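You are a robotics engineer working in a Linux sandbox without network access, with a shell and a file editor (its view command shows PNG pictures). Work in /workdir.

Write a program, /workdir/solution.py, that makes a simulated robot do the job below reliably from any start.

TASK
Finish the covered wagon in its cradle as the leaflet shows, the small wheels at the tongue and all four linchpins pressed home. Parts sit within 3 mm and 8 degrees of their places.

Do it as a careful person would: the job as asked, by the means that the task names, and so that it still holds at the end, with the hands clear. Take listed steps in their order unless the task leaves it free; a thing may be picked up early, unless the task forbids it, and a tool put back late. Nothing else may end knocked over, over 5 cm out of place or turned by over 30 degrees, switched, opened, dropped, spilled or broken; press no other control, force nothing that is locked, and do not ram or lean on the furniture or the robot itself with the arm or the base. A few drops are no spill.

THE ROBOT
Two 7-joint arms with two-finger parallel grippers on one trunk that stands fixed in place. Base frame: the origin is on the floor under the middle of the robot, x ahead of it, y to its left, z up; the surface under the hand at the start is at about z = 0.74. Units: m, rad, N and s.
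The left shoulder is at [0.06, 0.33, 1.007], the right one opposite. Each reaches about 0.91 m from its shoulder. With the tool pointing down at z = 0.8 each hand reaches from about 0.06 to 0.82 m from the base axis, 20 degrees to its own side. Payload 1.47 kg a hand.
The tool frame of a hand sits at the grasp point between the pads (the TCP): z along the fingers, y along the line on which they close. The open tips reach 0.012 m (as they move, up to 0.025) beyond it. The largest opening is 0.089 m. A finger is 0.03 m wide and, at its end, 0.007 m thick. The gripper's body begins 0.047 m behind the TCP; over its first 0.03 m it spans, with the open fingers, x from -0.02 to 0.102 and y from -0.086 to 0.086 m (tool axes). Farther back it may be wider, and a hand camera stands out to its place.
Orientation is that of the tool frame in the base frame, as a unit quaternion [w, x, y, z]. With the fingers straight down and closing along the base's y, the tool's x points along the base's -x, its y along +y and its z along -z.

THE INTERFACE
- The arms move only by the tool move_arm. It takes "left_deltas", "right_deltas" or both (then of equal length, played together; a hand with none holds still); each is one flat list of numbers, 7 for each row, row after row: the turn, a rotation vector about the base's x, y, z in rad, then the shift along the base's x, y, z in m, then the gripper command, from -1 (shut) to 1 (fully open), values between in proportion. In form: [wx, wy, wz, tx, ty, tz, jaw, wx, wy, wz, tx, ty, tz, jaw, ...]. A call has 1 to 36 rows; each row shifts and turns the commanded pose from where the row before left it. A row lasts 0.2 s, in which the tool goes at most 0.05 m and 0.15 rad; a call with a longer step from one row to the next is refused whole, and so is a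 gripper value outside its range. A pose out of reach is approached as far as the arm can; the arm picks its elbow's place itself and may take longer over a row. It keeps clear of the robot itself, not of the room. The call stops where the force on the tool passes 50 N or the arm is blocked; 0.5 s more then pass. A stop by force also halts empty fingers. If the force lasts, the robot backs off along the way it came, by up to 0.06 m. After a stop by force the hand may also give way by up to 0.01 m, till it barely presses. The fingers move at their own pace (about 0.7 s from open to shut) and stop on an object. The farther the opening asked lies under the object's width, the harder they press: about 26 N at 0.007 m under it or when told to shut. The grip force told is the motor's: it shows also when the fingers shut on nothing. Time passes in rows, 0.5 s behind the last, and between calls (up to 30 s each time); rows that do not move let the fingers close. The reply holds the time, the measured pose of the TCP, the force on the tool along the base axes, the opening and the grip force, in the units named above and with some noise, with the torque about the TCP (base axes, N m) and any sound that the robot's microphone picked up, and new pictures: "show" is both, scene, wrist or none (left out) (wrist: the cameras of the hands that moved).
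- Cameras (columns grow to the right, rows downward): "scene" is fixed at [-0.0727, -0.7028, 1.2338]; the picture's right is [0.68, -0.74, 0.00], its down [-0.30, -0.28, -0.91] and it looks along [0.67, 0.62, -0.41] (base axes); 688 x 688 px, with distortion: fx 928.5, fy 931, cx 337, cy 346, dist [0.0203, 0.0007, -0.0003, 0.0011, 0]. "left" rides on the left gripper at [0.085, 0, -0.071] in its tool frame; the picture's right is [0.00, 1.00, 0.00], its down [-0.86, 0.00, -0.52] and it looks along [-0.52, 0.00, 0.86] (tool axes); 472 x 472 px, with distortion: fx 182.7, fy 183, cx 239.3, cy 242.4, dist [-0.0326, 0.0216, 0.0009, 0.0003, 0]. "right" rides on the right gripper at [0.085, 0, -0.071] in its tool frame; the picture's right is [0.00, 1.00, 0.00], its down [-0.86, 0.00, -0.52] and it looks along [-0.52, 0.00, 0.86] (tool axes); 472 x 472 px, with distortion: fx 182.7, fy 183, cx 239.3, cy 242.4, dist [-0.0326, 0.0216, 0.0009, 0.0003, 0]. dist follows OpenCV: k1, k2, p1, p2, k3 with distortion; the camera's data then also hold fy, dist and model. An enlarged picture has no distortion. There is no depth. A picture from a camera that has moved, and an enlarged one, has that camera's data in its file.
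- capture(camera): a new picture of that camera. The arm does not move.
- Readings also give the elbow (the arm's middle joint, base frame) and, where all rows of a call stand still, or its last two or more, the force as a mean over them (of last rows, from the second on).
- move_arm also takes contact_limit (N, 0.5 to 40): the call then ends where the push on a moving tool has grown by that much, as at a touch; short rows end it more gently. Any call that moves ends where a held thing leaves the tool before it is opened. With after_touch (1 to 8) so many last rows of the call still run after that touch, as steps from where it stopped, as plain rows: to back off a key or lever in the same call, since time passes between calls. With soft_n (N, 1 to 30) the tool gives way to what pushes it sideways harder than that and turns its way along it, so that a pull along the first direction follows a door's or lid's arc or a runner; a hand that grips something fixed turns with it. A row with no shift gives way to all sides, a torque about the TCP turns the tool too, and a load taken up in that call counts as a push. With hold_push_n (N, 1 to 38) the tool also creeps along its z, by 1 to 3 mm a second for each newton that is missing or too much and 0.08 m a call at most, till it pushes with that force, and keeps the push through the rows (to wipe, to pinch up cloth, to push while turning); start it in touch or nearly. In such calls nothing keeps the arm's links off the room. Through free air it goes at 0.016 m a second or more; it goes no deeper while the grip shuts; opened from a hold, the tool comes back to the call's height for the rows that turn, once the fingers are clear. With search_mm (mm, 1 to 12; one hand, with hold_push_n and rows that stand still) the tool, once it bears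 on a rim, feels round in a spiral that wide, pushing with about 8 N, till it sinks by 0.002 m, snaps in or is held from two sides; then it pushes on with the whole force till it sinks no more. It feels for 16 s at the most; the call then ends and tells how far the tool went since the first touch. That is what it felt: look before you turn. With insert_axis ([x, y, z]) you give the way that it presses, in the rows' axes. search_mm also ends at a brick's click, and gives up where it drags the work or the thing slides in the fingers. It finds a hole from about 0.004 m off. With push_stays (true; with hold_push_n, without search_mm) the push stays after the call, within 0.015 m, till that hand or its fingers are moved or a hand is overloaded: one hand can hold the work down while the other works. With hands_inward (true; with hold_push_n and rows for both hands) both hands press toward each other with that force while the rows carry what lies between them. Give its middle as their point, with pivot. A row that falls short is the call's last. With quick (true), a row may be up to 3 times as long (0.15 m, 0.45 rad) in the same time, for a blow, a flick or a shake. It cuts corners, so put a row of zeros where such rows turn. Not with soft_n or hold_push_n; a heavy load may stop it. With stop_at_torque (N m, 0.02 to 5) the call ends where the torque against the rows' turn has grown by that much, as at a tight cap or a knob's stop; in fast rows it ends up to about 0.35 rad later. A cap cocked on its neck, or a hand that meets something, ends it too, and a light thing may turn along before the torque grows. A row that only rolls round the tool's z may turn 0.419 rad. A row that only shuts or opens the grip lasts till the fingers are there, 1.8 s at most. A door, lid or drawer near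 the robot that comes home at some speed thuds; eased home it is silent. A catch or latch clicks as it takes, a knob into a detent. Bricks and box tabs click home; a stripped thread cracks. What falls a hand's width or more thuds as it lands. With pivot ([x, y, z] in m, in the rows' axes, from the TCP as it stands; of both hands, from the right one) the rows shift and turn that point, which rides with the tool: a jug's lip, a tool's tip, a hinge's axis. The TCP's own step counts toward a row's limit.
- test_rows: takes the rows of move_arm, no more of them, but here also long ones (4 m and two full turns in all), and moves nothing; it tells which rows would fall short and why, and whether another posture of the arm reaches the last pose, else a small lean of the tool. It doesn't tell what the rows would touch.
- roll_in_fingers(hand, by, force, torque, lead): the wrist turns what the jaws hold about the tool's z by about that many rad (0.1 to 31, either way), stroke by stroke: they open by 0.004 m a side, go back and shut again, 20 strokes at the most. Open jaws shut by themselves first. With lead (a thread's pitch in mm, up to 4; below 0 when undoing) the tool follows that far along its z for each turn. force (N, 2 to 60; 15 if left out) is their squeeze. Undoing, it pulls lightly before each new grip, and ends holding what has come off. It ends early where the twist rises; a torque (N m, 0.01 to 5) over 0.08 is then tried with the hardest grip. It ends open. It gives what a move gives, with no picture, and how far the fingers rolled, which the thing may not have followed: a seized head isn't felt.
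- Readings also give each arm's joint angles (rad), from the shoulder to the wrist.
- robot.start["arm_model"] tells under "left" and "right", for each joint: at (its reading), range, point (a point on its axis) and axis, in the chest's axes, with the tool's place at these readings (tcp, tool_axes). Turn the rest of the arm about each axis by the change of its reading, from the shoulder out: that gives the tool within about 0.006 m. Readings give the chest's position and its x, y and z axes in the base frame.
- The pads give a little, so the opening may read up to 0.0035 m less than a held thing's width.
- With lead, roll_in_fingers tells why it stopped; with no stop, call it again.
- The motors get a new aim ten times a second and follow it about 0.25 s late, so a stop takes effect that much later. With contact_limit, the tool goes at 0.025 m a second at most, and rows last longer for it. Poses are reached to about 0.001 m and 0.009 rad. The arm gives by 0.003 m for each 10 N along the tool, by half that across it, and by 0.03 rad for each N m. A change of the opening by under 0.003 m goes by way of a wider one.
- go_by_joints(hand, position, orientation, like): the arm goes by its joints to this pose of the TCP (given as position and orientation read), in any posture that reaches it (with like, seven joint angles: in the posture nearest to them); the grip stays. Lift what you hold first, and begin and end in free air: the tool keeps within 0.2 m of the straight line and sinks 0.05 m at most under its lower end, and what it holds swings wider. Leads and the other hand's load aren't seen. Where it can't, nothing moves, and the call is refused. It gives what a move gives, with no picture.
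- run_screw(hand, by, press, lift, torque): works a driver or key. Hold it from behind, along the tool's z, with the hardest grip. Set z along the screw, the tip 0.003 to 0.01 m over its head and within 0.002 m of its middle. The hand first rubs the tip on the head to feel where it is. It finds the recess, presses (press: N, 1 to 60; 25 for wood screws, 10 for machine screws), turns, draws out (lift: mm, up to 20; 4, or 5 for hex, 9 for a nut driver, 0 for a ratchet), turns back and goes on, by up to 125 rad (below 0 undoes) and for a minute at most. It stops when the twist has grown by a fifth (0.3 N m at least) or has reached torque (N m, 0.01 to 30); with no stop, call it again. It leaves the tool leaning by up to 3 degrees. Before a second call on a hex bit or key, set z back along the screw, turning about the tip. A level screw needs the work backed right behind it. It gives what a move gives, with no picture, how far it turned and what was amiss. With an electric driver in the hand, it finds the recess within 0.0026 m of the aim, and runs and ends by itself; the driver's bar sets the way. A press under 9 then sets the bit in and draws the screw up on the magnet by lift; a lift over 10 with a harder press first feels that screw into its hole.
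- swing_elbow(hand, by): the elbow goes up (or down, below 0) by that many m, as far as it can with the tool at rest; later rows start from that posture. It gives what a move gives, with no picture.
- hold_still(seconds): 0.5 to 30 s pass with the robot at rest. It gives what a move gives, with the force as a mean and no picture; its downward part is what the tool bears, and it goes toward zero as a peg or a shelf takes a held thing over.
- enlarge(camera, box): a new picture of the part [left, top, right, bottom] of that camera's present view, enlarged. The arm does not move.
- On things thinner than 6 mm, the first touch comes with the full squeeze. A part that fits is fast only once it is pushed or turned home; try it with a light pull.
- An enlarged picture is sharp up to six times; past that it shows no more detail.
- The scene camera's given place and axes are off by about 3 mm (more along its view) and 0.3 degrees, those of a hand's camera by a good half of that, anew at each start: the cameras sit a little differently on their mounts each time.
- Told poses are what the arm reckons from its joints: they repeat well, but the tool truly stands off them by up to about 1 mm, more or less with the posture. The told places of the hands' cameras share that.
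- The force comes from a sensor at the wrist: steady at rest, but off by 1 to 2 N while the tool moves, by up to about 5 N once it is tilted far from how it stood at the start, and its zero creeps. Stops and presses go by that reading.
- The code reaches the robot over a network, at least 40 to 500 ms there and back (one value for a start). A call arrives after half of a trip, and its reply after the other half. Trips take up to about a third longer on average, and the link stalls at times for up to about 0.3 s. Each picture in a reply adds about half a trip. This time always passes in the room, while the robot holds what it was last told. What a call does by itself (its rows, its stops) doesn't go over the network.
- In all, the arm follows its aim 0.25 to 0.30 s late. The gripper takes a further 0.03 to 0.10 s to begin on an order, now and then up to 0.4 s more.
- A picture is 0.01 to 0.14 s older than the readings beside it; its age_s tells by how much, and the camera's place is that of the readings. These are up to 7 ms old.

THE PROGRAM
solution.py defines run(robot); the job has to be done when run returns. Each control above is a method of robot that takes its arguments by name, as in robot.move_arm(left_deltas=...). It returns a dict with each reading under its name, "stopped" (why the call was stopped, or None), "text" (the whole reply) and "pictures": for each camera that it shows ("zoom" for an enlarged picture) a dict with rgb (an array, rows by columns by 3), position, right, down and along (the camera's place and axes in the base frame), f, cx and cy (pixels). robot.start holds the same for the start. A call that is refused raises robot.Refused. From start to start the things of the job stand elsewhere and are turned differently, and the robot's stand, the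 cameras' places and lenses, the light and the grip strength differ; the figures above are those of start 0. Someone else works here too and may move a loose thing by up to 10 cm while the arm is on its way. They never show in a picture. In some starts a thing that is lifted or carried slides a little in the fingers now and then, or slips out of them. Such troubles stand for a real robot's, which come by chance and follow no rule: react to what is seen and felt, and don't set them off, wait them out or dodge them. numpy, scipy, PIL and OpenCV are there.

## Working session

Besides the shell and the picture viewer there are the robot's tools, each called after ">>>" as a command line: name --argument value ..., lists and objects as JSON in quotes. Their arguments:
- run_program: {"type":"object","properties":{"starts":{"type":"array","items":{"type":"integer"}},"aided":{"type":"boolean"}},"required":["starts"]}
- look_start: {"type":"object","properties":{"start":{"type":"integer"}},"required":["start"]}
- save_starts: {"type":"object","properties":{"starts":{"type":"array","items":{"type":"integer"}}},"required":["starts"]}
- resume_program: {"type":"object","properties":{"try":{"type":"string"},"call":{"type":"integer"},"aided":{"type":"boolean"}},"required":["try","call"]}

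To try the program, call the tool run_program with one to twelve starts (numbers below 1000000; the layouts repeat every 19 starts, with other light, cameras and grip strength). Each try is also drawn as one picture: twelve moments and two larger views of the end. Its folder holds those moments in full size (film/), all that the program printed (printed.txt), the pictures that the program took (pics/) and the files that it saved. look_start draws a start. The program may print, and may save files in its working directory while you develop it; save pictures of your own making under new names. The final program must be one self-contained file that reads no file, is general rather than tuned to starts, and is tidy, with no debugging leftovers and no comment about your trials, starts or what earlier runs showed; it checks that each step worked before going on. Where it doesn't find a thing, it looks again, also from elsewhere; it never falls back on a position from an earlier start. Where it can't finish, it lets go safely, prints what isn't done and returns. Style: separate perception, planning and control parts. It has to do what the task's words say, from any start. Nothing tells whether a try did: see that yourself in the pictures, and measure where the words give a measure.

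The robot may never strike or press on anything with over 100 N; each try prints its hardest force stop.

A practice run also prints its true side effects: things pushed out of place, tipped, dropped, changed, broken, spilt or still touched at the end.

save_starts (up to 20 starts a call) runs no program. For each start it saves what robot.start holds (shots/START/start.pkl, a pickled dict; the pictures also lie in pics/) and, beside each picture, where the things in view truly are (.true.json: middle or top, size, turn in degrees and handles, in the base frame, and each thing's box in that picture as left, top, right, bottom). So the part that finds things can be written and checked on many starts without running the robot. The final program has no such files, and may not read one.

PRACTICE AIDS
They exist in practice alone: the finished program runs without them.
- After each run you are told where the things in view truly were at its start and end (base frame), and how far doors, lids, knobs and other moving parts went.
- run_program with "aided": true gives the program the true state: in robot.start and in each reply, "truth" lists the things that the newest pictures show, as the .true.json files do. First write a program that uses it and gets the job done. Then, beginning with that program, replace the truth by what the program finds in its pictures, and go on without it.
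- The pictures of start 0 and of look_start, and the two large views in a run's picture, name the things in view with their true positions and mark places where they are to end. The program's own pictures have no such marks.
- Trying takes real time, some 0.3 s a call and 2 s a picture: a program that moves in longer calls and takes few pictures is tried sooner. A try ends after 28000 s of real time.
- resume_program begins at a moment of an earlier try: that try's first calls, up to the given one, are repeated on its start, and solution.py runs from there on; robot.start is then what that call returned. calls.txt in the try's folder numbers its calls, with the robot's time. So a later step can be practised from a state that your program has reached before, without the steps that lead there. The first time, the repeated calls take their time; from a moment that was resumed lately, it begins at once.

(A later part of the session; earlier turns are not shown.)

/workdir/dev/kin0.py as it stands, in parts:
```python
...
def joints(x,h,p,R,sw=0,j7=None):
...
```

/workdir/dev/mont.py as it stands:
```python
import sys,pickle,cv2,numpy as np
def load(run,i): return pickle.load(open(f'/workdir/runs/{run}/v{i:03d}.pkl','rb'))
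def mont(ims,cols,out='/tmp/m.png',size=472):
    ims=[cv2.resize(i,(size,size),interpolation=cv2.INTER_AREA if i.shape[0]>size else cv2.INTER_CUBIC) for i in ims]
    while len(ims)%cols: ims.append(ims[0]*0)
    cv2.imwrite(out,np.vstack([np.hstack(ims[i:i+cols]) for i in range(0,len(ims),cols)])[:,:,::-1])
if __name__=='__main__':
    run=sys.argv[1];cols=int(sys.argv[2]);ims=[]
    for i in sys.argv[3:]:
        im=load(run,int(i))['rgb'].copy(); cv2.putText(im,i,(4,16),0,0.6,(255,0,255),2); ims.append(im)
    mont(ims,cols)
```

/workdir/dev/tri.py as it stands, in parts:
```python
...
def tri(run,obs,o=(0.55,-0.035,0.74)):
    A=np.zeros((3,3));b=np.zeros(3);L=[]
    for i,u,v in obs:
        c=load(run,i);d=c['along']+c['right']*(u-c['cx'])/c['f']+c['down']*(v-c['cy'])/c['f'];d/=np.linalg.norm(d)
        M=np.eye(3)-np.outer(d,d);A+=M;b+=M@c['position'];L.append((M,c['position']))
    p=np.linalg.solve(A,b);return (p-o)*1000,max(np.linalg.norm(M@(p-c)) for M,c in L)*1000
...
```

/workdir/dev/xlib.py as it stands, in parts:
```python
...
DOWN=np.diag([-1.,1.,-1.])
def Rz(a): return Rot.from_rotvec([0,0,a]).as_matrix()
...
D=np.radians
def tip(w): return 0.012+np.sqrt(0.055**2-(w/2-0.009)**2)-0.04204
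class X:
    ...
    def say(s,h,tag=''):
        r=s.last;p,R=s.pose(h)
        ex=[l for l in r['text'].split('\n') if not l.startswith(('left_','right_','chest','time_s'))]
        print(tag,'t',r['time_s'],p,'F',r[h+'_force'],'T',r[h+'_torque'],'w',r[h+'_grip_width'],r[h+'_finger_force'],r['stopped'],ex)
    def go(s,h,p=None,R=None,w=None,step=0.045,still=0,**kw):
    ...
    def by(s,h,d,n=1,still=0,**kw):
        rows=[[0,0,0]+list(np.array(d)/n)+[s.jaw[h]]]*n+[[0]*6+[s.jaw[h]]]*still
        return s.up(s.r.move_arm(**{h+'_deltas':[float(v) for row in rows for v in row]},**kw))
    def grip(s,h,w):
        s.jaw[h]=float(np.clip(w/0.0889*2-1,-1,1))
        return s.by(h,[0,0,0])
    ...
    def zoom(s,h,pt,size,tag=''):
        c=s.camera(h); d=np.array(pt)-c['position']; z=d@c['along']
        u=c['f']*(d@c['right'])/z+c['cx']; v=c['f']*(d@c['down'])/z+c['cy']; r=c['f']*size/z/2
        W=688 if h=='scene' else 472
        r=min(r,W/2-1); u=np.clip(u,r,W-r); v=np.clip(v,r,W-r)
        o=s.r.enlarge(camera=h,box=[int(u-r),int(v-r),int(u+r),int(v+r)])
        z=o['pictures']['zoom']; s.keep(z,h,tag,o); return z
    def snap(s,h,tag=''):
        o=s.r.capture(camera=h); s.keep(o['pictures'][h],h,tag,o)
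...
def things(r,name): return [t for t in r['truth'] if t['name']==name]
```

View /tmp/m.png

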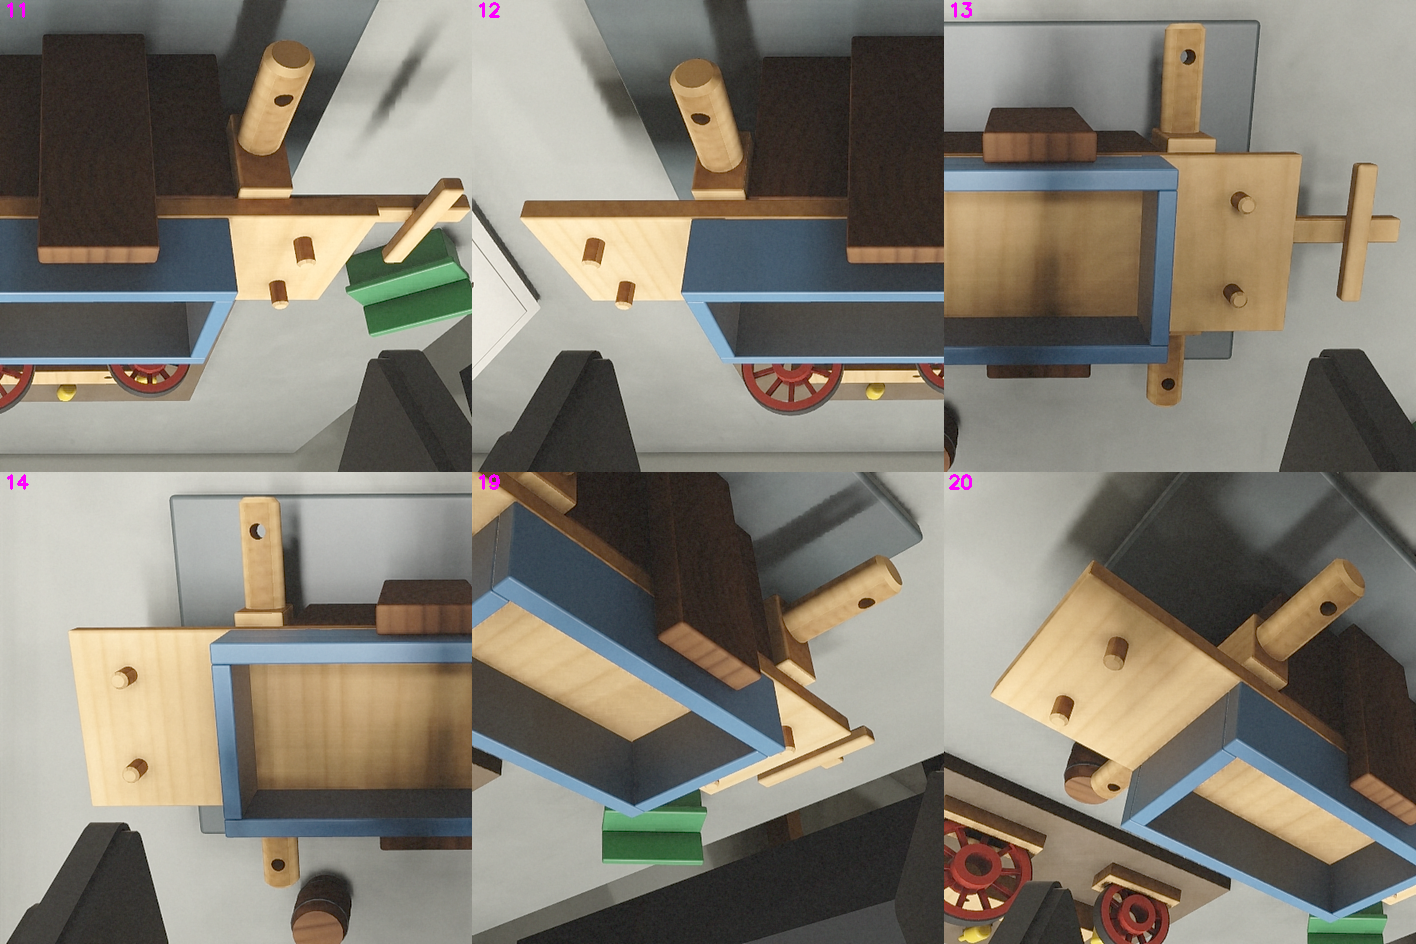

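```bash
mkdir -p /workdir/src; cd /workdir/src; cat > a_geometry.py <<'E'
"""Assembles the covered wagon in its cradle, in the order of the leaflet.

The file has five parts: geometry, the model of the kit, perception, planning and control.
Lengths are in metres; the drawings of the kit are in millimetres.
"""
import itertools

import cv2
import numpy as np
from scipy.optimize import least_squares
from scipy.spatial import ConvexHull
from scipy.spatial.transform import Rotation

MM = 0.001
DEG = np.pi / 180
EX, EY, EZ = np.eye(3)


# ======================================================================================
# Geometry
# ======================================================================================

def unit(v):
    v = np.asarray(v, float)
    return v / np.maximum(np.linalg.norm(v, axis=-1, keepdims=True), 1e-12)


def frame(rotation=None, position=(0, 0, 0)):
    pose = np.eye(4)
    if rotation is not None:
        pose[:3, :3] = rotation
    pose[:3, 3] = position
    return pose


def shift(vector):
    return frame(None, vector)


def turn(rotation_vector):
    return frame(Rotation.from_rotvec(rotation_vector).as_matrix())


def turn_about(point, rotation_vector):
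    return shift(point) @ turn(rotation_vector) @ shift(-np.asarray(point))


def inverse(pose):
    return frame(pose[:3, :3].T, -pose[:3, :3].T @ pose[:3, 3])


def apply(pose, points):
    return np.asarray(points) @ pose[:3, :3].T + pose[:3, 3]


def rotation_between(a, b):
    """Rotation vector, in base axes, that takes pose a to pose b."""
    return Rotation.from_matrix(b[:3, :3] @ a[:3, :3].T).as_rotvec()


def swing(a, b):
    """Shortest rotation vector that takes direction a to direction b."""
    axis = np.cross(a, b)
    return unit(axis) * np.arctan2(np.linalg.norm(axis), np.dot(a, b))


def angle(a, b):
    return float(np.arccos(np.clip(unit(a) @ unit(b), -1, 1)))


def distance(a, b):
    return float(np.linalg.norm(np.subtract(a, b)))


def box(x, y, z):
    """Corners of a block, from its ranges in millimetres."""
    return np.array(list(itertools.product(x, y, z)), float) * MM


def lathe(profile, axis=2, at=(0, 0, 0), sides=32):
    """Corners of a turned piece, from (radius, height) pairs in millimetres."""
    a = np.arange(sides) * 2 * np.pi / sides
    rings = [np.c_[r * np.cos(a), r * np.sin(a), np.full(sides, h)] for r, h in profile]
    return (np.roll(np.vstack(rings), axis - 2, axis=1) + at) * MM


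def ring(radius, at, normal, squeeze=1.0, sides=32):
    """A round line on a flat face: the rim of a hole or a change of colour."""
    normal = np.asarray(normal, float)
    points = lathe([(radius, 0)], int(np.argmax(np.abs(normal))), sides=sides) * [squeeze, 1, 1]
    return np.vstack([points, points[:1]]) + np.multiply(at, MM), np.tile(normal, (sides + 1, 1))


class Shape:
    """Convex solids and lines on them, sampled along every edge that a camera could see."""

    def __init__(self, solids, lines=(), blanks=(), spacing=0.001):
        self.solids = list(solids) + list(blanks)
        self.corners = np.vstack(self.solids)
        self.planes = []
        edges = []
        for index, corners in enumerate(self.solids):
            hull = ConvexHull(corners)
            self.planes.append(np.unique(hull.equations.round(7), axis=0))
            if index < len(solids):
                edges += self._hull_edges(hull)
        for points, normals in lines:
            edges += [(points[k], points[k + 1], normals[k], normals[k], True) for k in range(len(points) - 1)]
        start, end, face_a, face_b, sharp = (np.array(column) for column in zip(*edges))
        length = np.linalg.norm(end - start, axis=1)
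        count = np.maximum(1, np.round(length / spacing)).astype(int)
        edge = np.repeat(np.arange(len(count)), count)
        part = np.concatenate([(np.arange(n) + 0.5) / n for n in count])[:, None]
        self.points = start[edge] * (1 - part) + end[edge] * part
        self.tangents = unit(end - start)[edge]
        self.face_a, self.face_b, self.sharp = face_a[edge], face_b[edge], sharp[edge]
        self.weights = (length / count / spacing)[edge]
        self.bounds = [(c.mean(0), np.linalg.norm(c - c.mean(0), axis=1).max()) for c in self.solids]
        self.middle = (self.corners.min(0) + self.corners.max(0)) / 2
        self.radius = np.linalg.norm(self.corners - self.middle, axis=1).max()

    @staticmethod
    def _hull_edges(hull):
        normals = hull.equations[:, :3]
        edges = []
        for face, (corners, others) in enumerate(zip(hull.simplices, hull.neighbors)):
            for k, other in enumerate(others):
                cosine = normals[face] @ normals[other]
                if other > face and cosine < 1 - 1e-7:
                    a, b = hull.points[np.delete(corners, k)]
                    edges.append((a, b, normals[face], normals[other], cosine < np.cos(50 * DEG)))
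        return edges

    def hides(self, points, eye, slack=0.0003):
        """Which of the points lie behind or in this shape as seen from the eye (all in its frame)."""
        hidden = np.zeros(len(points), bool)
        rays = eye - points
        squares = np.maximum((rays ** 2).sum(1), 1e-12)
        for planes, (centre, radius) in zip(self.planes, self.bounds):
            along = np.clip(((centre - points) * rays).sum(1) / squares, 0, 1)
            near = ~hidden & (((points + along[:, None] * rays - centre) ** 2).sum(1) < radius ** 2)
            if near.any():
                height = points[near] @ planes[:, :3].T + planes[:, 3] + slack
                rate = rays[near] @ planes[:, :3].T
                crossing = -height / np.where(np.abs(rate) < 1e-12, 1e-12, rate)
                enter = np.where(rate < 0, crossing, 0).max(1).clip(0)
                leave = np.where(rate >= 0, crossing, 1).min(1).clip(None, 1)
                hidden[near] = enter < leave
        return hidden

    def edges_seen(self, eye):
        """Indices of the edge samples that show from the eye, given in the shape's frame."""
        view = unit(eye - self.points)
        a, b = (self.face_a * view).sum(1), (self.face_b * view).sum(1)
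        chosen = np.flatnonzero(((a > 0) != (b > 0)) | (self.sharp & (np.minimum(a, b) > 0.12)))
        return chosen[~self.hides(self.points[chosen], eye, 0.0001)]

    def gap(self, points):
        """A lower bound of each point's distance from the shape, negative inside it."""
        return np.min([(points @ p[:, :3].T + p[:, 3]).max(-1) for p in self.planes], axis=0)
E
cd /workdir/dev; cat > meas.py <<'E'
import sys; exec(open('/workdir/src/a_geometry.py').read())
from mont import load,mont
np.set_printoptions(precision=2,suppress=True,linewidth=170)
class V:
    def __init__(s,c):
        s.rgb=c['rgb'];s.f=c['f'];s.c=np.array([c['cx'],c['cy']]);R=Rotation.from_matrix(np.array([c['right'],c['down'],c['along']]).T).as_matrix();s.T=frame(R,c['position'])
        s.im=cv2.GaussianBlur(np.sqrt(s.rgb.astype('f4')+4),(0,0),0.8)
    def proj(s,P,T=None):
        q=apply(inverse(s.T if T is None else T),P);return q[:,:2]/q[:,2:]*s.f+s.c
def search(v,uv,n,R,sig):
    S=np.arange(-R-1,R+1.01,0.5);t=np.c_[-n[:,1],n[:,0]];pr=0
    for k in(-2,0,2):
        g=uv[:,None]+S[None,:,None]*n[:,None]+k*t[:,None]
        pr=pr+cv2.remap(v.im,g[...,0].astype('f4'),g[...,1].astype('f4'),cv2.INTER_LINEAR,borderMode=cv2.BORDER_REPLICATE)/3
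    E=np.linalg.norm(pr[:,2:]-pr[:,:-2],axis=2);S=S[1:-1]
    pk=(E[:,1:-1]>=E[:,:-2])&(E[:,1:-1]>E[:,2:])
    sc=np.where(pk,np.sqrt(E[:,1:-1])*np.exp(-0.5*(S[1:-1]/sig)**2),0);k=sc.argmax(1)+1;i=np.arange(len(k))
    a,b,c=E[i,k-1],E[i,k],E[i,k+1];off=0.25*(a-c)/np.minimum(a-2*b+c,-1e-9)
    return S[k]+off.clip(-.5,.5),np.where(sc.max(1)>0,b,0)
def measure(model,dims,views,poses,fixed=(),sched=(25,20,14,10,7,5,4,3,3,2,2),out='/tmp/m.png',cols=3,prior=1.5,warm=3,size=472):
    names=[k for k in dims if k not in fixed];d0=np.array([dims[k] for k in names],float);d=d0.copy()
    poses=[p.copy() for p in poses]
    def build(d): return model(**{**dims,**dict(zip(names,d))})
    def dpts(sh,d):
        so,li=build(d)[:2];A=np.vstack(so+[l[0] for l in li])
        J=[(np.vstack((lambda m:m[0]+[l[0] for l in m[1]])(build(d+0.01*e)))-A)/0.01 for e in np.eye(len(d))]
        from scipy.spatial import cKDTree
        out=np.zeros((len(d),len(sh.points),3))
        for i,(p,t) in enumerate(zip(sh.points,sh.tangents)):
            r=A-p;al=r@t;on=np.linalg.norm(r-al[:,None]*t,axis=1)<1e-7
            a=np.where(on&(al>0),al,9).argmin();b=np.where(on&(al<0),-al,9).argmin();w=al[a]/(al[a]-al[b])
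            for k in range(len(d)):out[k,i]=J[k][a]*(1-w)+J[k][b]*w
        return out
    for it,R in enumerate(sched):
        m=build(d);sh=Shape(*m);free=it>=warm and len(d)
        if free:DP=dpts(sh,d)
        N=len(d)+6*len(views);H=np.zeros((N,N));g=np.zeros(N);st=[]
        for j,(v,T) in enumerate(zip(views,poses)):
            idx=sh.edges_seen(apply(inverse(T),v.T[:3,3]));P=apply(T,sh.points[idx]);uv=v.proj(P)
            ok=(uv>3).all(1)&(uv<v.rgb.shape[0]-4).all(1);idx,P,uv=idx[ok],P[ok],uv[ok]
            t=unit(v.proj(P+1e-4*sh.tangents[idx]@T[:3,:3].T)-uv);n=np.c_[t[:,1],-t[:,0]]
            s,e=search(v,uv,n,R,R/1.5)
            G=np.stack([((v.proj(P+1e-6*a)-uv)*n).sum(1)/1e-6 for a in np.eye(3)],1);c=apply(T,sh.middle)
            J=np.zeros((len(P),N));J[:,len(d)+6*j:len(d)+6*j+6]=np.c_[G*MM,np.cross(P-c,G)*DEG]
            if free:J[:,:len(d)]=np.einsum('kni,ni->nk',DP[:,idx]@T[:3,:3].T,G)
            w=sh.weights[idx]*np.clip(e/0.3,0,1)/(1+(s/(R/3))**2);H+=J.T@(J*w[:,None]);g+=J.T@(w*s);st.append(np.median(np.abs(s)))
            if it==len(sched)-1:
                im=(255*(v.rgb/255.)**0.7).astype('u1')
                for p,q,ee in zip(uv,s,e):cv2.circle(im,(int(round(p[0])),int(round(p[1]))),1,(0,255,0) if abs(q)<1.2 and ee>0.1 else(255,0,255),-1)
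                v.show=im
        pr=np.r_[np.full(len(d),1/prior**2),np.tile([3,3,3,30,30,30],len(views))];g[:len(d)]-=(d-d0)/prior**2
        x=np.linalg.solve(H+np.diag(pr),g)
        if free:d+=x[:len(d)]
        for j in range(len(views)):
            y=x[len(d)+6*j:][:6];poses[j]=shift(y[:3]*MM)@turn_about(apply(poses[j],sh.middle),y[3:]*DEG)@poses[j]
    print({k:round(float(a),2) for k,a in zip(names,d)},np.array(st))
    mont([v.show for v in views],cols,out,size);return poses
E
cat > m_wagon.py <<'E'
from meas import *
def wagon(xf=-80,xr=98,hw=27,zd=68,td=6,bf=-40,br=52,zb=90,wall=5,af=-50,ar=45,zf=42,zr=47,ra=5.5,end=63,ch=1.5,yh=53,rh=2,bw=30,bh=7,bzf=60,bzr=60,pf=-63,pfy=14,pr=82,pry=14,rp=2.5,zp=76,cx=15,c0=27.5,cy=35,cz=82,kx=85,ky=65,kz=8,tz=48,tb=53,tx=-107,ty=22):
    s=[box((xf,xr),(-hw,hw),(zd-td,zd)),box((bf,br),(-hw,-hw+wall),(zd,zb)),box((bf,br),(hw-wall,hw),(zd,zb)),box((bf,bf+wall),(-hw+wall,hw-wall),(zd,zb)),box((br-wall,br),(-hw+wall,hw-wall),(zd,zb))];l=[]
    for x,z,bz in((af,zf,bzf),(ar,zr,bzr)):
        s+=[lathe([(ra-ch,-end),(ra,-end+ch),(ra,end-ch),(ra-ch,end)],1,(x,0,z)),box((x-bh,x+bh),(-bw,bw),(z-6,bz))]
        for k in(-1,1):
            a=np.arange(17)*np.pi/8;dx=rh*np.cos(a);dz=np.sqrt(ra**2-dx**2)
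            l.append((np.c_[x+dx,k*yh+rh*np.sin(a),z+dz]*MM,np.c_[dx,0*a,dz]/ra))
    for k in(-1,1):
        s+=[lathe([(rp,zd),(rp,zp-0.6),(rp-0.6,zp)],2,(pf,k*pfy,0),16),lathe([(rp,zd),(rp,zp-0.6),(rp-0.6,zp)],2,(pr,k*pry,0),16),box((-cx,cx),(k*c0,k*cy),(kz,cz))]
    s+=[box((-kx,kx),(-ky,ky),(0,kz)),box((-120,af),(-4,4),(tz-5,tz)),box((tx-3,tx+3),(-ty,ty),(tz,tb))]
    return s,l,[box((-38,38),(-27,27),(8,62))]
import inspect
def dims(f): return {k:v.default for k,v in inspect.signature(f).parameters.items()}
if __name__=='__main__':
    vs=[V(load('005_start0',i)) for i in(11,12,13,14,19,20,15,16,17,18)]+[V(load('003_start0',i)) for i in(1,2,3,6,14,15)]
    ps=measure(wagon,dims(wagon),vs,[shift([0.55,-0.035,0.74])]*len(vs),fixed=('xr','zb','end'),cols=4,size=380,sched=(25,20,14,12,12,10,10,8,7,5,4,3,3,2,2,2))
    for p in ps:print((p[:3,3]-[0.55,-0.035,0.74])*1000,rotation_between(np.eye(4),p)/DEG)
E
time python3 m_wagon.py
```

```text
{'xf': -79.81, 'hw': 26.83, 'zd': 68.29, 'td': 5.98, 'bf': -39.96, 'br': 52.06, 'wall': 5.05, 'af': -50.0, 'ar': 45.07, 'zf': 45.26, 'zr': 50.17, 'ra': 5.99, 'ch': 1.29, 'yh': 53.67, 'rh': 2.23, 'bw': 30.7, 'bh': 7.02, 'bzf': 61.75, 'bzr': 61.79, 'pf': -63.0, 'pfy': 14.05, 'pr': 82.19, 'pry': 14.05, 'rp': 2.53, 'zp': 76.15, 'cx': 15.21, 'c0': 27.6, 'cy': 35.38, 'cz': 81.73, 'kx': 84.4, 'ky': 64.71, 'kz': 10.2, 'tz': 52.53, 'tb': 56.63, 'tx': -105.24, 'ty': 21.73} [0.49 0.41 0.41 0.39 0.39 0.39 0.35 0.4  0.74 0.41 0.32 0.49 0.41 0.41 0.34 0.37]
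[-1.69  2.71 -2.11] [ 0.03 -0.38  0.21]
[-1.65  2.96 -2.23] [ 0.09 -0.03  0.24]
[-1.66 -0.73 -3.15] [-0.15 -0.19  0.24]
[-1.69 -0.73 -3.17] [-0.16 -0.08  0.24]
[-2.81 -0.72 -2.2 ] [ 0.1  -0.17  0.2 ]
[-3.03 -0.68 -2.36] [ 0.07 -0.09  0.17]
[-0.23 -2.73 -3.59] [ 0.05 -0.25  0.23]
[ 0.15 -2.64 -3.78] [ 0.07 -0.31  0.27]
[ 1.28 -5.96 -2.97] [-0.46 -0.84  0.77]
[ 2.43 -4.13 -2.39] [-0.1   0.23  0.12]
[ 0.85  0.62 -3.55] [-0.15 -0.09  0.25]
[ 0.69  0.7  -4.17] [-0.19 -0.08  0.28]
[ 1.18  0.78 -4.09] [-0.19 -0.01  0.23]
[ 2.67  1.47 -2.37] [ 0.02 -0.17  0.3 ]
[-0.24  2.06 -3.75] [-0.   -0.15  0.22]
[-0.28  1.86 -3.31] [0.04 0.09 0.2 ]
real	0m29.992s
user	0m36.207s
sys	0m0.337s
```

View /tmp/m.png

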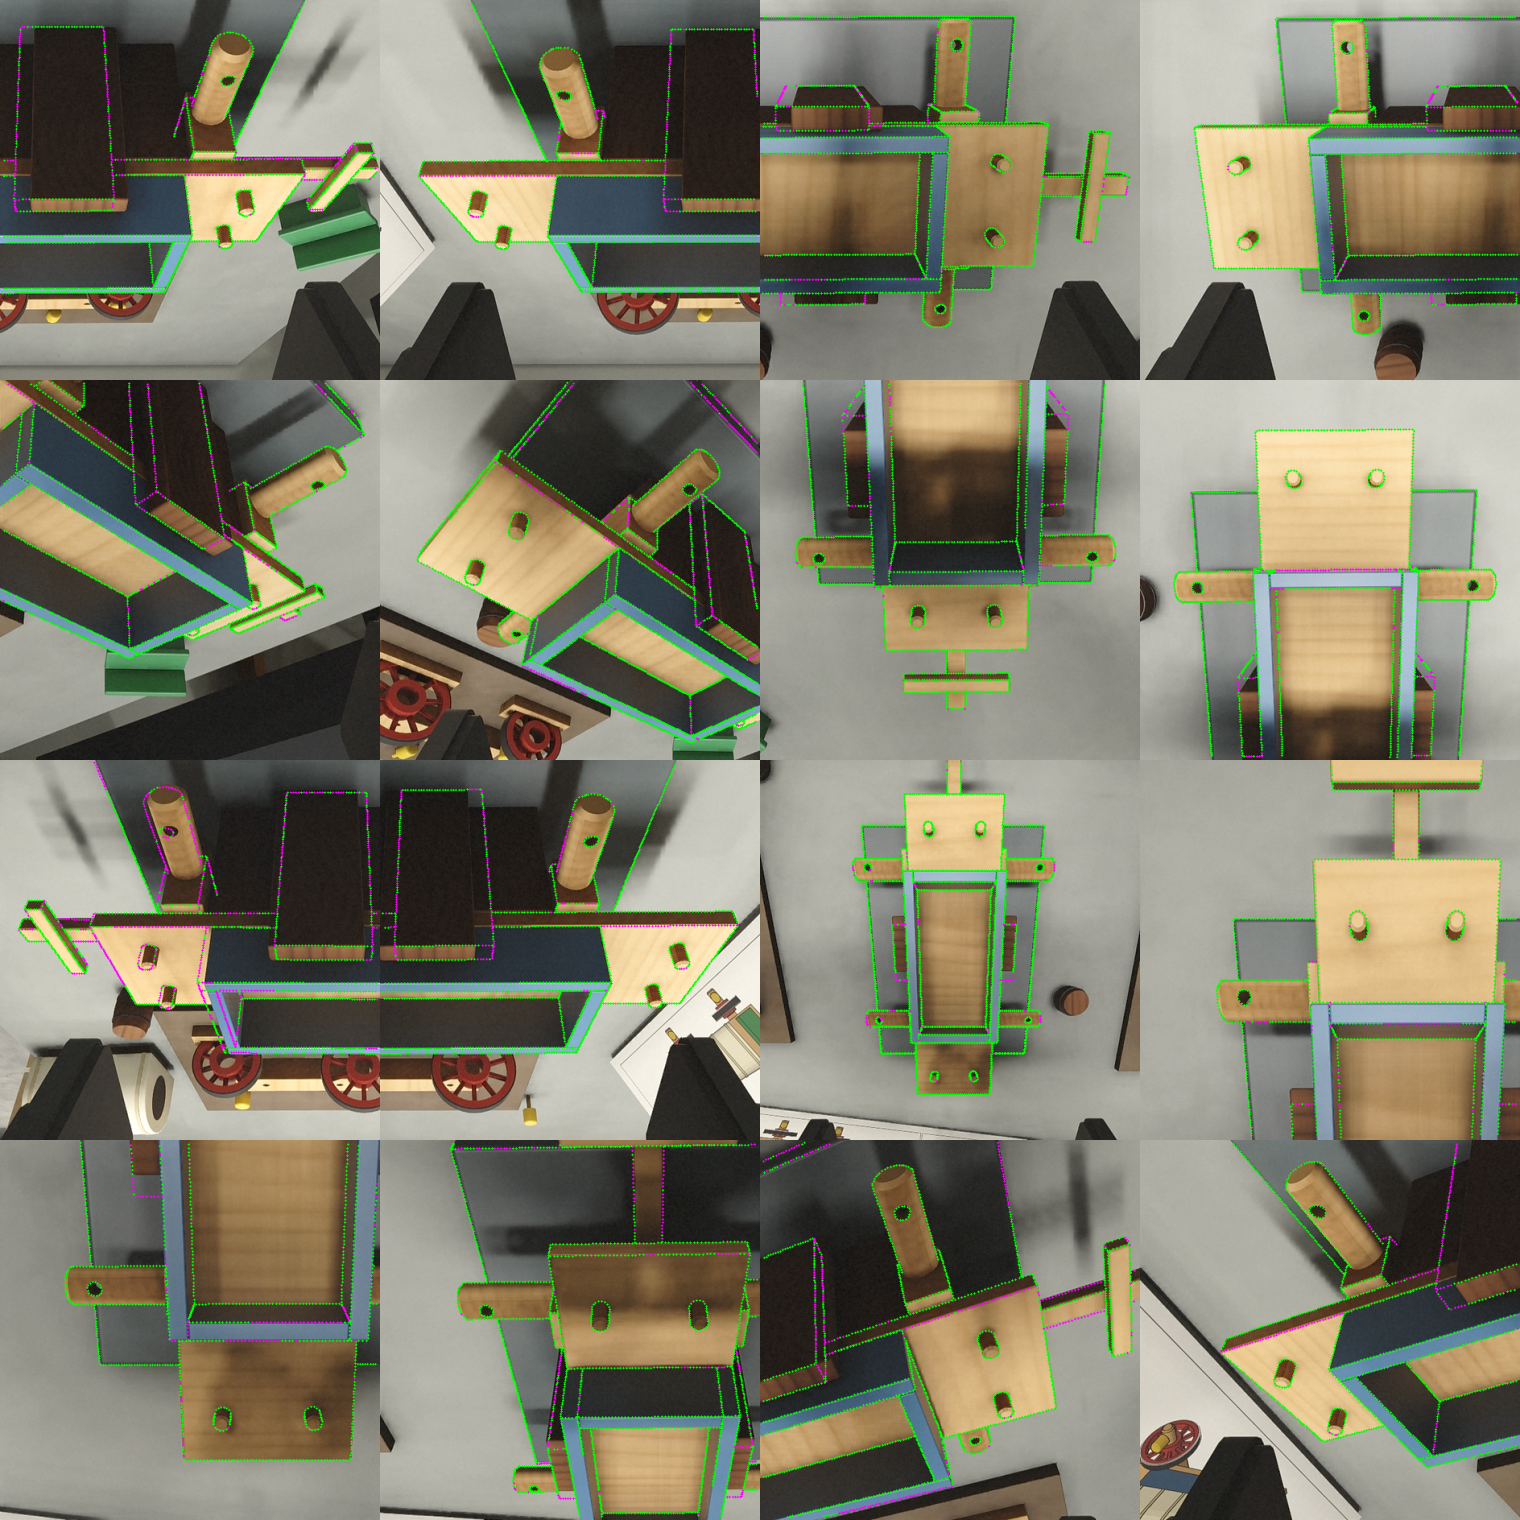

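```bash
cd /workdir/dev; cat > m_parts.py <<'E'
from meas import *
from m_wagon import dims
def wheel(R=27.5,t=4,rh=10.5,hh=7,ro=6.3,ri=21.5,rt=26.5):
    return [lathe([(R,-t),(R,t)],sides=48),lathe([(rh,-hh),(rh,hh)])],[ring(r,(0,0,k*z),(0,0,k)) for k in(-1,1) for r,z in((ro,hh),(ri,t),(rt,t))]
def pin(r=6,top=27,hb=13,rs=1.9,tp=1.0,c=1.5,rr=1.8):
    return [lathe([(r,hb),(r,top-rr),(r-0.29*rr,top-0.29*rr),(r-rr,top)]),lathe([(tp,0),(rs,c),(rs,hb)],sides=16)],[]
def barrel(r0=9.5,r1=11,r2=11.3,h1=6,H=28,rb=11.5,b0=5.2,b1=6.8):
    return [lathe([(r0,0),(r1,h1),(r2,H/2),(r1,H-h1),(r0,H)]),lathe([(rb,b0),(rb,b1)]),lathe([(rb,H-b1),(rb,H-b0)])],[]
def seat(L=25,l=23,f=-12.5,b=12.5,bf=-10,bb=11,h1=16,h2=19,H=36,k=8.5,hx=14,hy=0,hr=3):
    return [box((-l,l),(bf,bb),(0,h1)),box((-L,L),(f,b),(h1,h2)),box((-L,L),(k,b),(h2,H))],[ring(hr,(s*hx,hy,0),(0,0,-1)) for s in(-1,1)]
def hood(L=46,w=27,z0=7,zs=33,H=60,pl=40.5,pw=21.5,rd=15,zd=33,a0=42.5,a1=39.5,b0=15,b1=12):
    a=np.linspace(0,np.pi,25);prof=np.vstack([[w,z0],np.c_[w*np.cos(a),zs+(H-zs)*np.sin(a)],[-w,z0]]);nr=np.vstack([[1,0],np.c_[np.cos(a),np.sin(a)],[-1,0]])
    sec=lambda y:np.c_[prof[:,0],np.full(len(prof),y),prof[:,1]]*MM
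    return [np.vstack([sec(-L),sec(L)]),box((-pw,pw),(-pl,pl),(0,z0))],[ring(rd,(0,s*L,zd),(0,s,0),0.85) for s in(-1,1)]+[(sec(s*y),np.c_[nr[:,0],0*nr[:,0],nr[:,1]]) for s in(-1,1) for y in(a0,a1,b0,b1)]
def corrected(run,i,d=(0,0,0)):
    v=V(load(run,i));v.T[:3,3]+=load(run,i)['pose'][1]@np.array(d)*MM;return v
dR=(2,0,-3);r='005_start0'
w=sys.argv[1]
if w=='wheel':
    T=lambda c,y:frame(None,c)@turn(EZ*y*DEG)@turn(EX*np.pi/2)
    measure(wheel,dims(wheel),[corrected(r,i,dR) for i in(0,1,2)],[T([0.572,-0.21,0.7765],0)]*3,fixed=('R',),out='/tmp/a0.png')
    measure(wheel,{**dims(wheel),'R':22.5,'ri':16.5,'rt':21.5},[corrected(r,i,dR) for i in(3,4,5)],[T([0.482,-0.21,0.7715],0)]*3,fixed=('R',),out='/tmp/a1.png')
    measure(barrel,dims(barrel),[corrected(r,i,dR) for i in(7,8)]+[V(load(r,33))],[shift([0.427,-0.171,0.74])]*3,fixed=('H',),out='/tmp/a2.png',prior=0.5)
    cv2.imwrite('/tmp/m.png',np.vstack([cv2.imread(f'/tmp/a{i}.png') for i in range(3)]))
if w=='rest':
    P=shift([0.557,0.275,0.755])@turn(EZ*-12*DEG)@turn(EY*np.pi/2)@shift([0,0,-0.0135])
    P2=shift([0.557,0.275,0.755])@turn(EZ*168*DEG)@turn(EY*np.pi/2)@shift([0,0,-0.0135])
    P=shift([0.557,0.275,0.755])@turn(EZ*-102*DEG)@turn(EY*np.pi/2)@shift([0,0,-0.0135])
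    measure(pin,dims(pin),[corrected(r,6,dR),V(load(r,25)),V(load(r,26)),V(load(r,37))],[shift([0.632,-0.363,0.74]),P,P,shift([0.632,-0.363,0.74])],fixed=('top',),out='/tmp/a0.png',cols=4,size=380,prior=0.5,sched=(40,30,25,20,14,10,7,5,4,3,3,2,2),warm=5)
    S=shift([0.391,0.085,0.74])@turn(EZ*42*DEG)
    S2=shift([0.3,0.311,0.753])@turn(EZ*77*DEG)@turn(EX*-86*DEG)@shift([0,0,-0.018])
    measure(seat,dims(seat),[V(load(r,i)) for i in(21,22,23,24,30)]+[V(load('005_start4',i)) for i in range(3)],[S]*5+[S2]*3,fixed=('L',),out='/tmp/a1.png',cols=4,size=380,sched=(30,25,20,14,12,10,10,7,5,4,3,3,2,2),warm=4)
    H=shift([0.375,-0.275,0.74])@turn(EZ*95*DEG)
    H2=shift([0.288,-0.348,0.767])@turn(EZ*3*DEG)@turn(EY*-90*DEG)@shift([0,0,-0.03])
    measure(hood,dims(hood),[corrected(r,i,dR) for i in(9,10)]+[V(load('005_start3',i)) for i in range(4)],[H]*2+[H2]*4,fixed=('L',),out='/tmp/a2.png',cols=6,size=254,sched=(25,20,14,12,10,10,7,5,4,3,3,2,2))
    cv2.imwrite('/tmp/m.png',np.vstack([cv2.imread(f'/tmp/a{i}.png')[:,:1520] for i in range(3)]))
E
python3 m_parts.py wheel; python3 m_parts.py rest
```

```text
{'t': 3.87, 'rh': 10.82, 'hh': 6.94, 'ro': 6.3, 'ri': 22.09, 'rt': 27.62} [0.8  0.65 0.83]
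{'t': 3.76, 'rh': 10.84, 'hh': 7.07, 'ro': 6.29, 'ri': 17.04, 'rt': 22.63} [0.71 0.62 0.97]
{'r0': 9.71, 'r1': 11.11, 'r2': 11.55, 'h1': 6.54, 'rb': 11.46, 'b0': 5.6, 'b1': 6.06} [0.42 0.95 0.83]
{'r': 6.18, 'hb': 13.52, 'rs': 1.97, 'tp': 1.38, 'c': 1.16, 'rr': 1.89} [0.81 0.29 0.27 0.81]
{'l': 23.15, 'f': -12.05, 'b': 12.49, 'bf': -10.01, 'bb': 11.54, 'h1': 16.32, 'h2': 19.99, 'H': 35.89, 'k': 8.11, 'hx': 14.12, 'hy': 0.54, 'hr': 2.84} [0.5  0.32 0.36 0.28 0.97 0.3  0.23 0.43]
{'w': 26.93, 'z0': 9.02, 'zs': 33.57, 'H': 60.33, 'pl': 40.52, 'pw': 20.74, 'rd': 16.35, 'zd': 34.24, 'a0': 42.04, 'a1': 38.77, 'b0': 15.24, 'b1': 12.04} [0.66 0.23 0.46 0.37 0.42 0.15]
```

View /tmp/m.png

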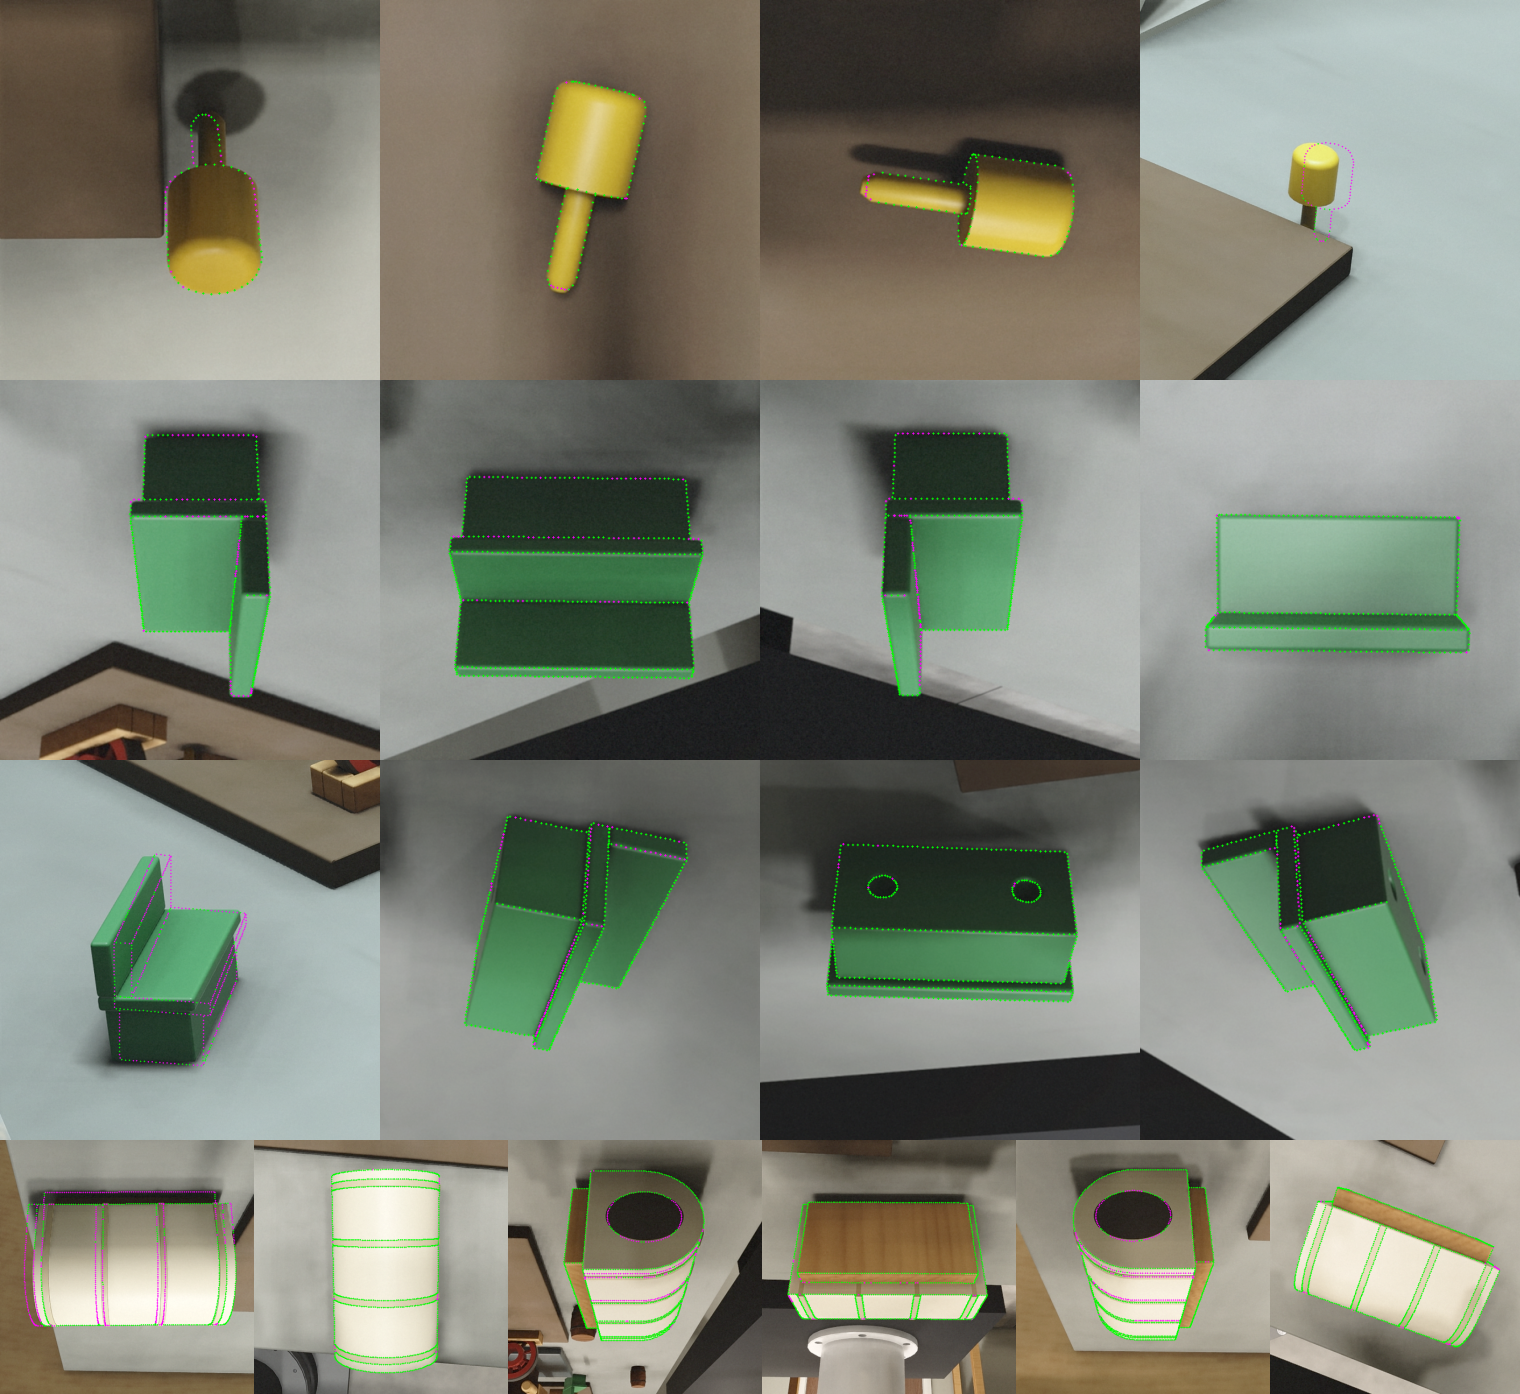

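```bash
cd /workdir/dev; cat > e4.py <<'E'
def run(robot):
    x=X(robot);h='right'
    joints(x,'left',[0.3,0.3,1.1],Rz(D(60))@DOWN,D(-15))
    O=np.array([0.55,-0.035,0.74]);mm=0.001
    R=Rz(D(90))@DOWN
    def tr(name,near):
        r=robot.capture(camera='right');t=min(things(r,name),key=lambda t:np.linalg.norm(np.array(t['centre'])-near));print('   TRUTH',name,(np.array(t['centre'])-O)*1000,t['yaw'],t['tilt'])
    def exact(p,R):
        x.go(h,p,R);x.go(h,p,R,still=1)
    for name,c,r,ax in(('small wagon wheel',[0.482,-0.21,0.7715],0.0225,[-50,0,45]),('large wagon wheel',[0.572,-0.21,0.7765],0.0275,[45,0,50])):
        off=np.array([0,-0.0115,tip(2*r)-0.007]);c=np.array(c)
        joints(x,h,c+off+[0,0,0.12],R);x.go(h,w=2*r+0.014,still=3)
        exact(c+off,R);x.grip(h,0);x.say(h,'grip')
        x.by(h,[0,0,0.03],3);x.say(h,'lift');x.zoom(h,c+[0,0,0.03],0.09,'held')
        x.by(h,[0,0,0.05],2)
        a=O+np.array(ax)*mm
        x.go(h,a+[0,-0.08,0.06]+off,R);exact(a+[0,-0.074,0]+off,R);x.zoom(h,a+[0,-0.06,0],0.11,'before')
        x.by(h,[0,0,0],3);x.say(h,'rest')
        for i in range(8):
            x.by(h,[0,0.0048,0],2,still=2,contact_limit=8);x.say(h,'in')
            if x.last['stopped']:break
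        x.zoom(h,a+[0,-0.05,0],0.11,'on');tr(name,a)
        x.grip(h,2*r+0.006);x.say(h,'open');x.by(h,[0,-0.015,0],2);x.by(h,[0,0,0.08],3);tr(name,a);tr('wagon body',a)
    for c,ax in(([0.482,-0.289,0.749],[-50,-53.6,45]),([0.632,-0.363,0.74],[45,-53.6,50])):
        off=np.array([0,-0.008,0.017+tip(0.012)]);c=np.array(c)
        joints(x,h,c+off+[0,0,0.12],R);x.go(h,w=0.024,still=3)
        exact(c+off,R);x.grip(h,0);x.say(h,'grip')
        x.by(h,[0,0,0.04],3);x.say(h,'lift');x.zoom(h,c+[0,0,0.055],0.05,'held')
        x.by(h,[0,0,0.07],2)
        a=O+np.array(ax)*mm
        x.go(h,a+[0,0,0.06]+off,R);exact(a+[0,0,0.008]+off,R);x.zoom(h,a+[0,0,0.01],0.06,'before')
        x.by(h,[0,0,0],3);x.say(h,'rest')
        for i in range(13):
            x.by(h,[0,0,-0.002],1,still=2,contact_limit=20);x.say(h,'in')
            if x.last['stopped'] or x.last['right_force'][2]>22:break
        x.zoom(h,a+[0,0,0.01],0.06,'on');tr('linchpin',a);tr('wagon body',a)
        x.grip(h,0.02);x.say(h,'open');x.by(h,[0,0,0.08],3);tr('linchpin',a)
    c=np.array([0.427,-0.171,0.74]);a=O+np.array([82,-14,68])*mm
    off=np.array([0,0,0.016+tip(0.023)])
    joints(x,h,c+off+[0,0,0.12],R);x.go(h,w=0.036,still=3)
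    exact(c+off,R);x.grip(h,0);x.say(h,'grip')
    x.by(h,[0,0,0.13],4);x.go(h,a+[0,0,0.04]+off,R);exact(a+[0,0,0.01]+off,R);x.zoom(h,a+[0,0,0.015],0.07,'before');x.by(h,[0,0,0],3);x.say(h,'rest')
    for i in range(9):
        x.by(h,[0,0,-0.002],1,still=2,contact_limit=15);x.say(h,'in')
        if x.last['stopped'] or x.last['right_force'][2]>15:break
    x.zoom(h,a+[0,0,0.015],0.07,'on');tr('water barrel',a);x.grip(h,0.03);x.by(h,[0,0,0.08],3);tr('water barrel',a)
    c=np.array([0.375,-0.275,0.74]);a=O+np.array([6,0,81])*mm
    off=np.array([0,0,0.018+tip(0.054)]);R1=Rz(D(-175))@DOWN;R2=Rz(D(-180))@DOWN
    joints(x,h,c+off+[0,0,0.12],R1);x.go(h,w=0.08,still=3)
    exact(c+off,R1);x.grip(h,0);x.say(h,'grip')
    x.by(h,[0,0,0.15],4);x.go(h,a+[0,0,0.06]+off,R2);exact(a+[0,0,0.011]+off,R2);x.snap(h,'before');x.by(h,[0,0,0],3);x.say(h,'rest')
    for i in range(9):
        x.by(h,[0,0,-0.002],1,still=2,contact_limit=15);x.say(h,'in')
        if x.last['stopped'] or x.last['right_force'][2]>15:break
    x.grip(h,0.07);x.by(h,[0,0,0.1],3);tr('wagon hood',a)
    x.go(h,[0.3,-0.25,1.1],R2)
E
sed -i "s/ex=\[l for l in r\['text'\].split('\\\\n') if not l.startswith(('left_','right_','chest','time_s'))\]/ex=[l for l in r['text'].split('\\\\n') if not l.startswith(('left_','right_','chest','time_s','left joints','right joints','stops so','stopped'))]/" xlib.py
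sed -i "s/print(tag,'t',r\['time_s'\],p,/print(tag,((p-[0.55,-0.035,0.74])*1000).round(1),/" xlib.py
cat xlib.py kin0.py e4.py > ../solution.py
```

```text
(no output)
```

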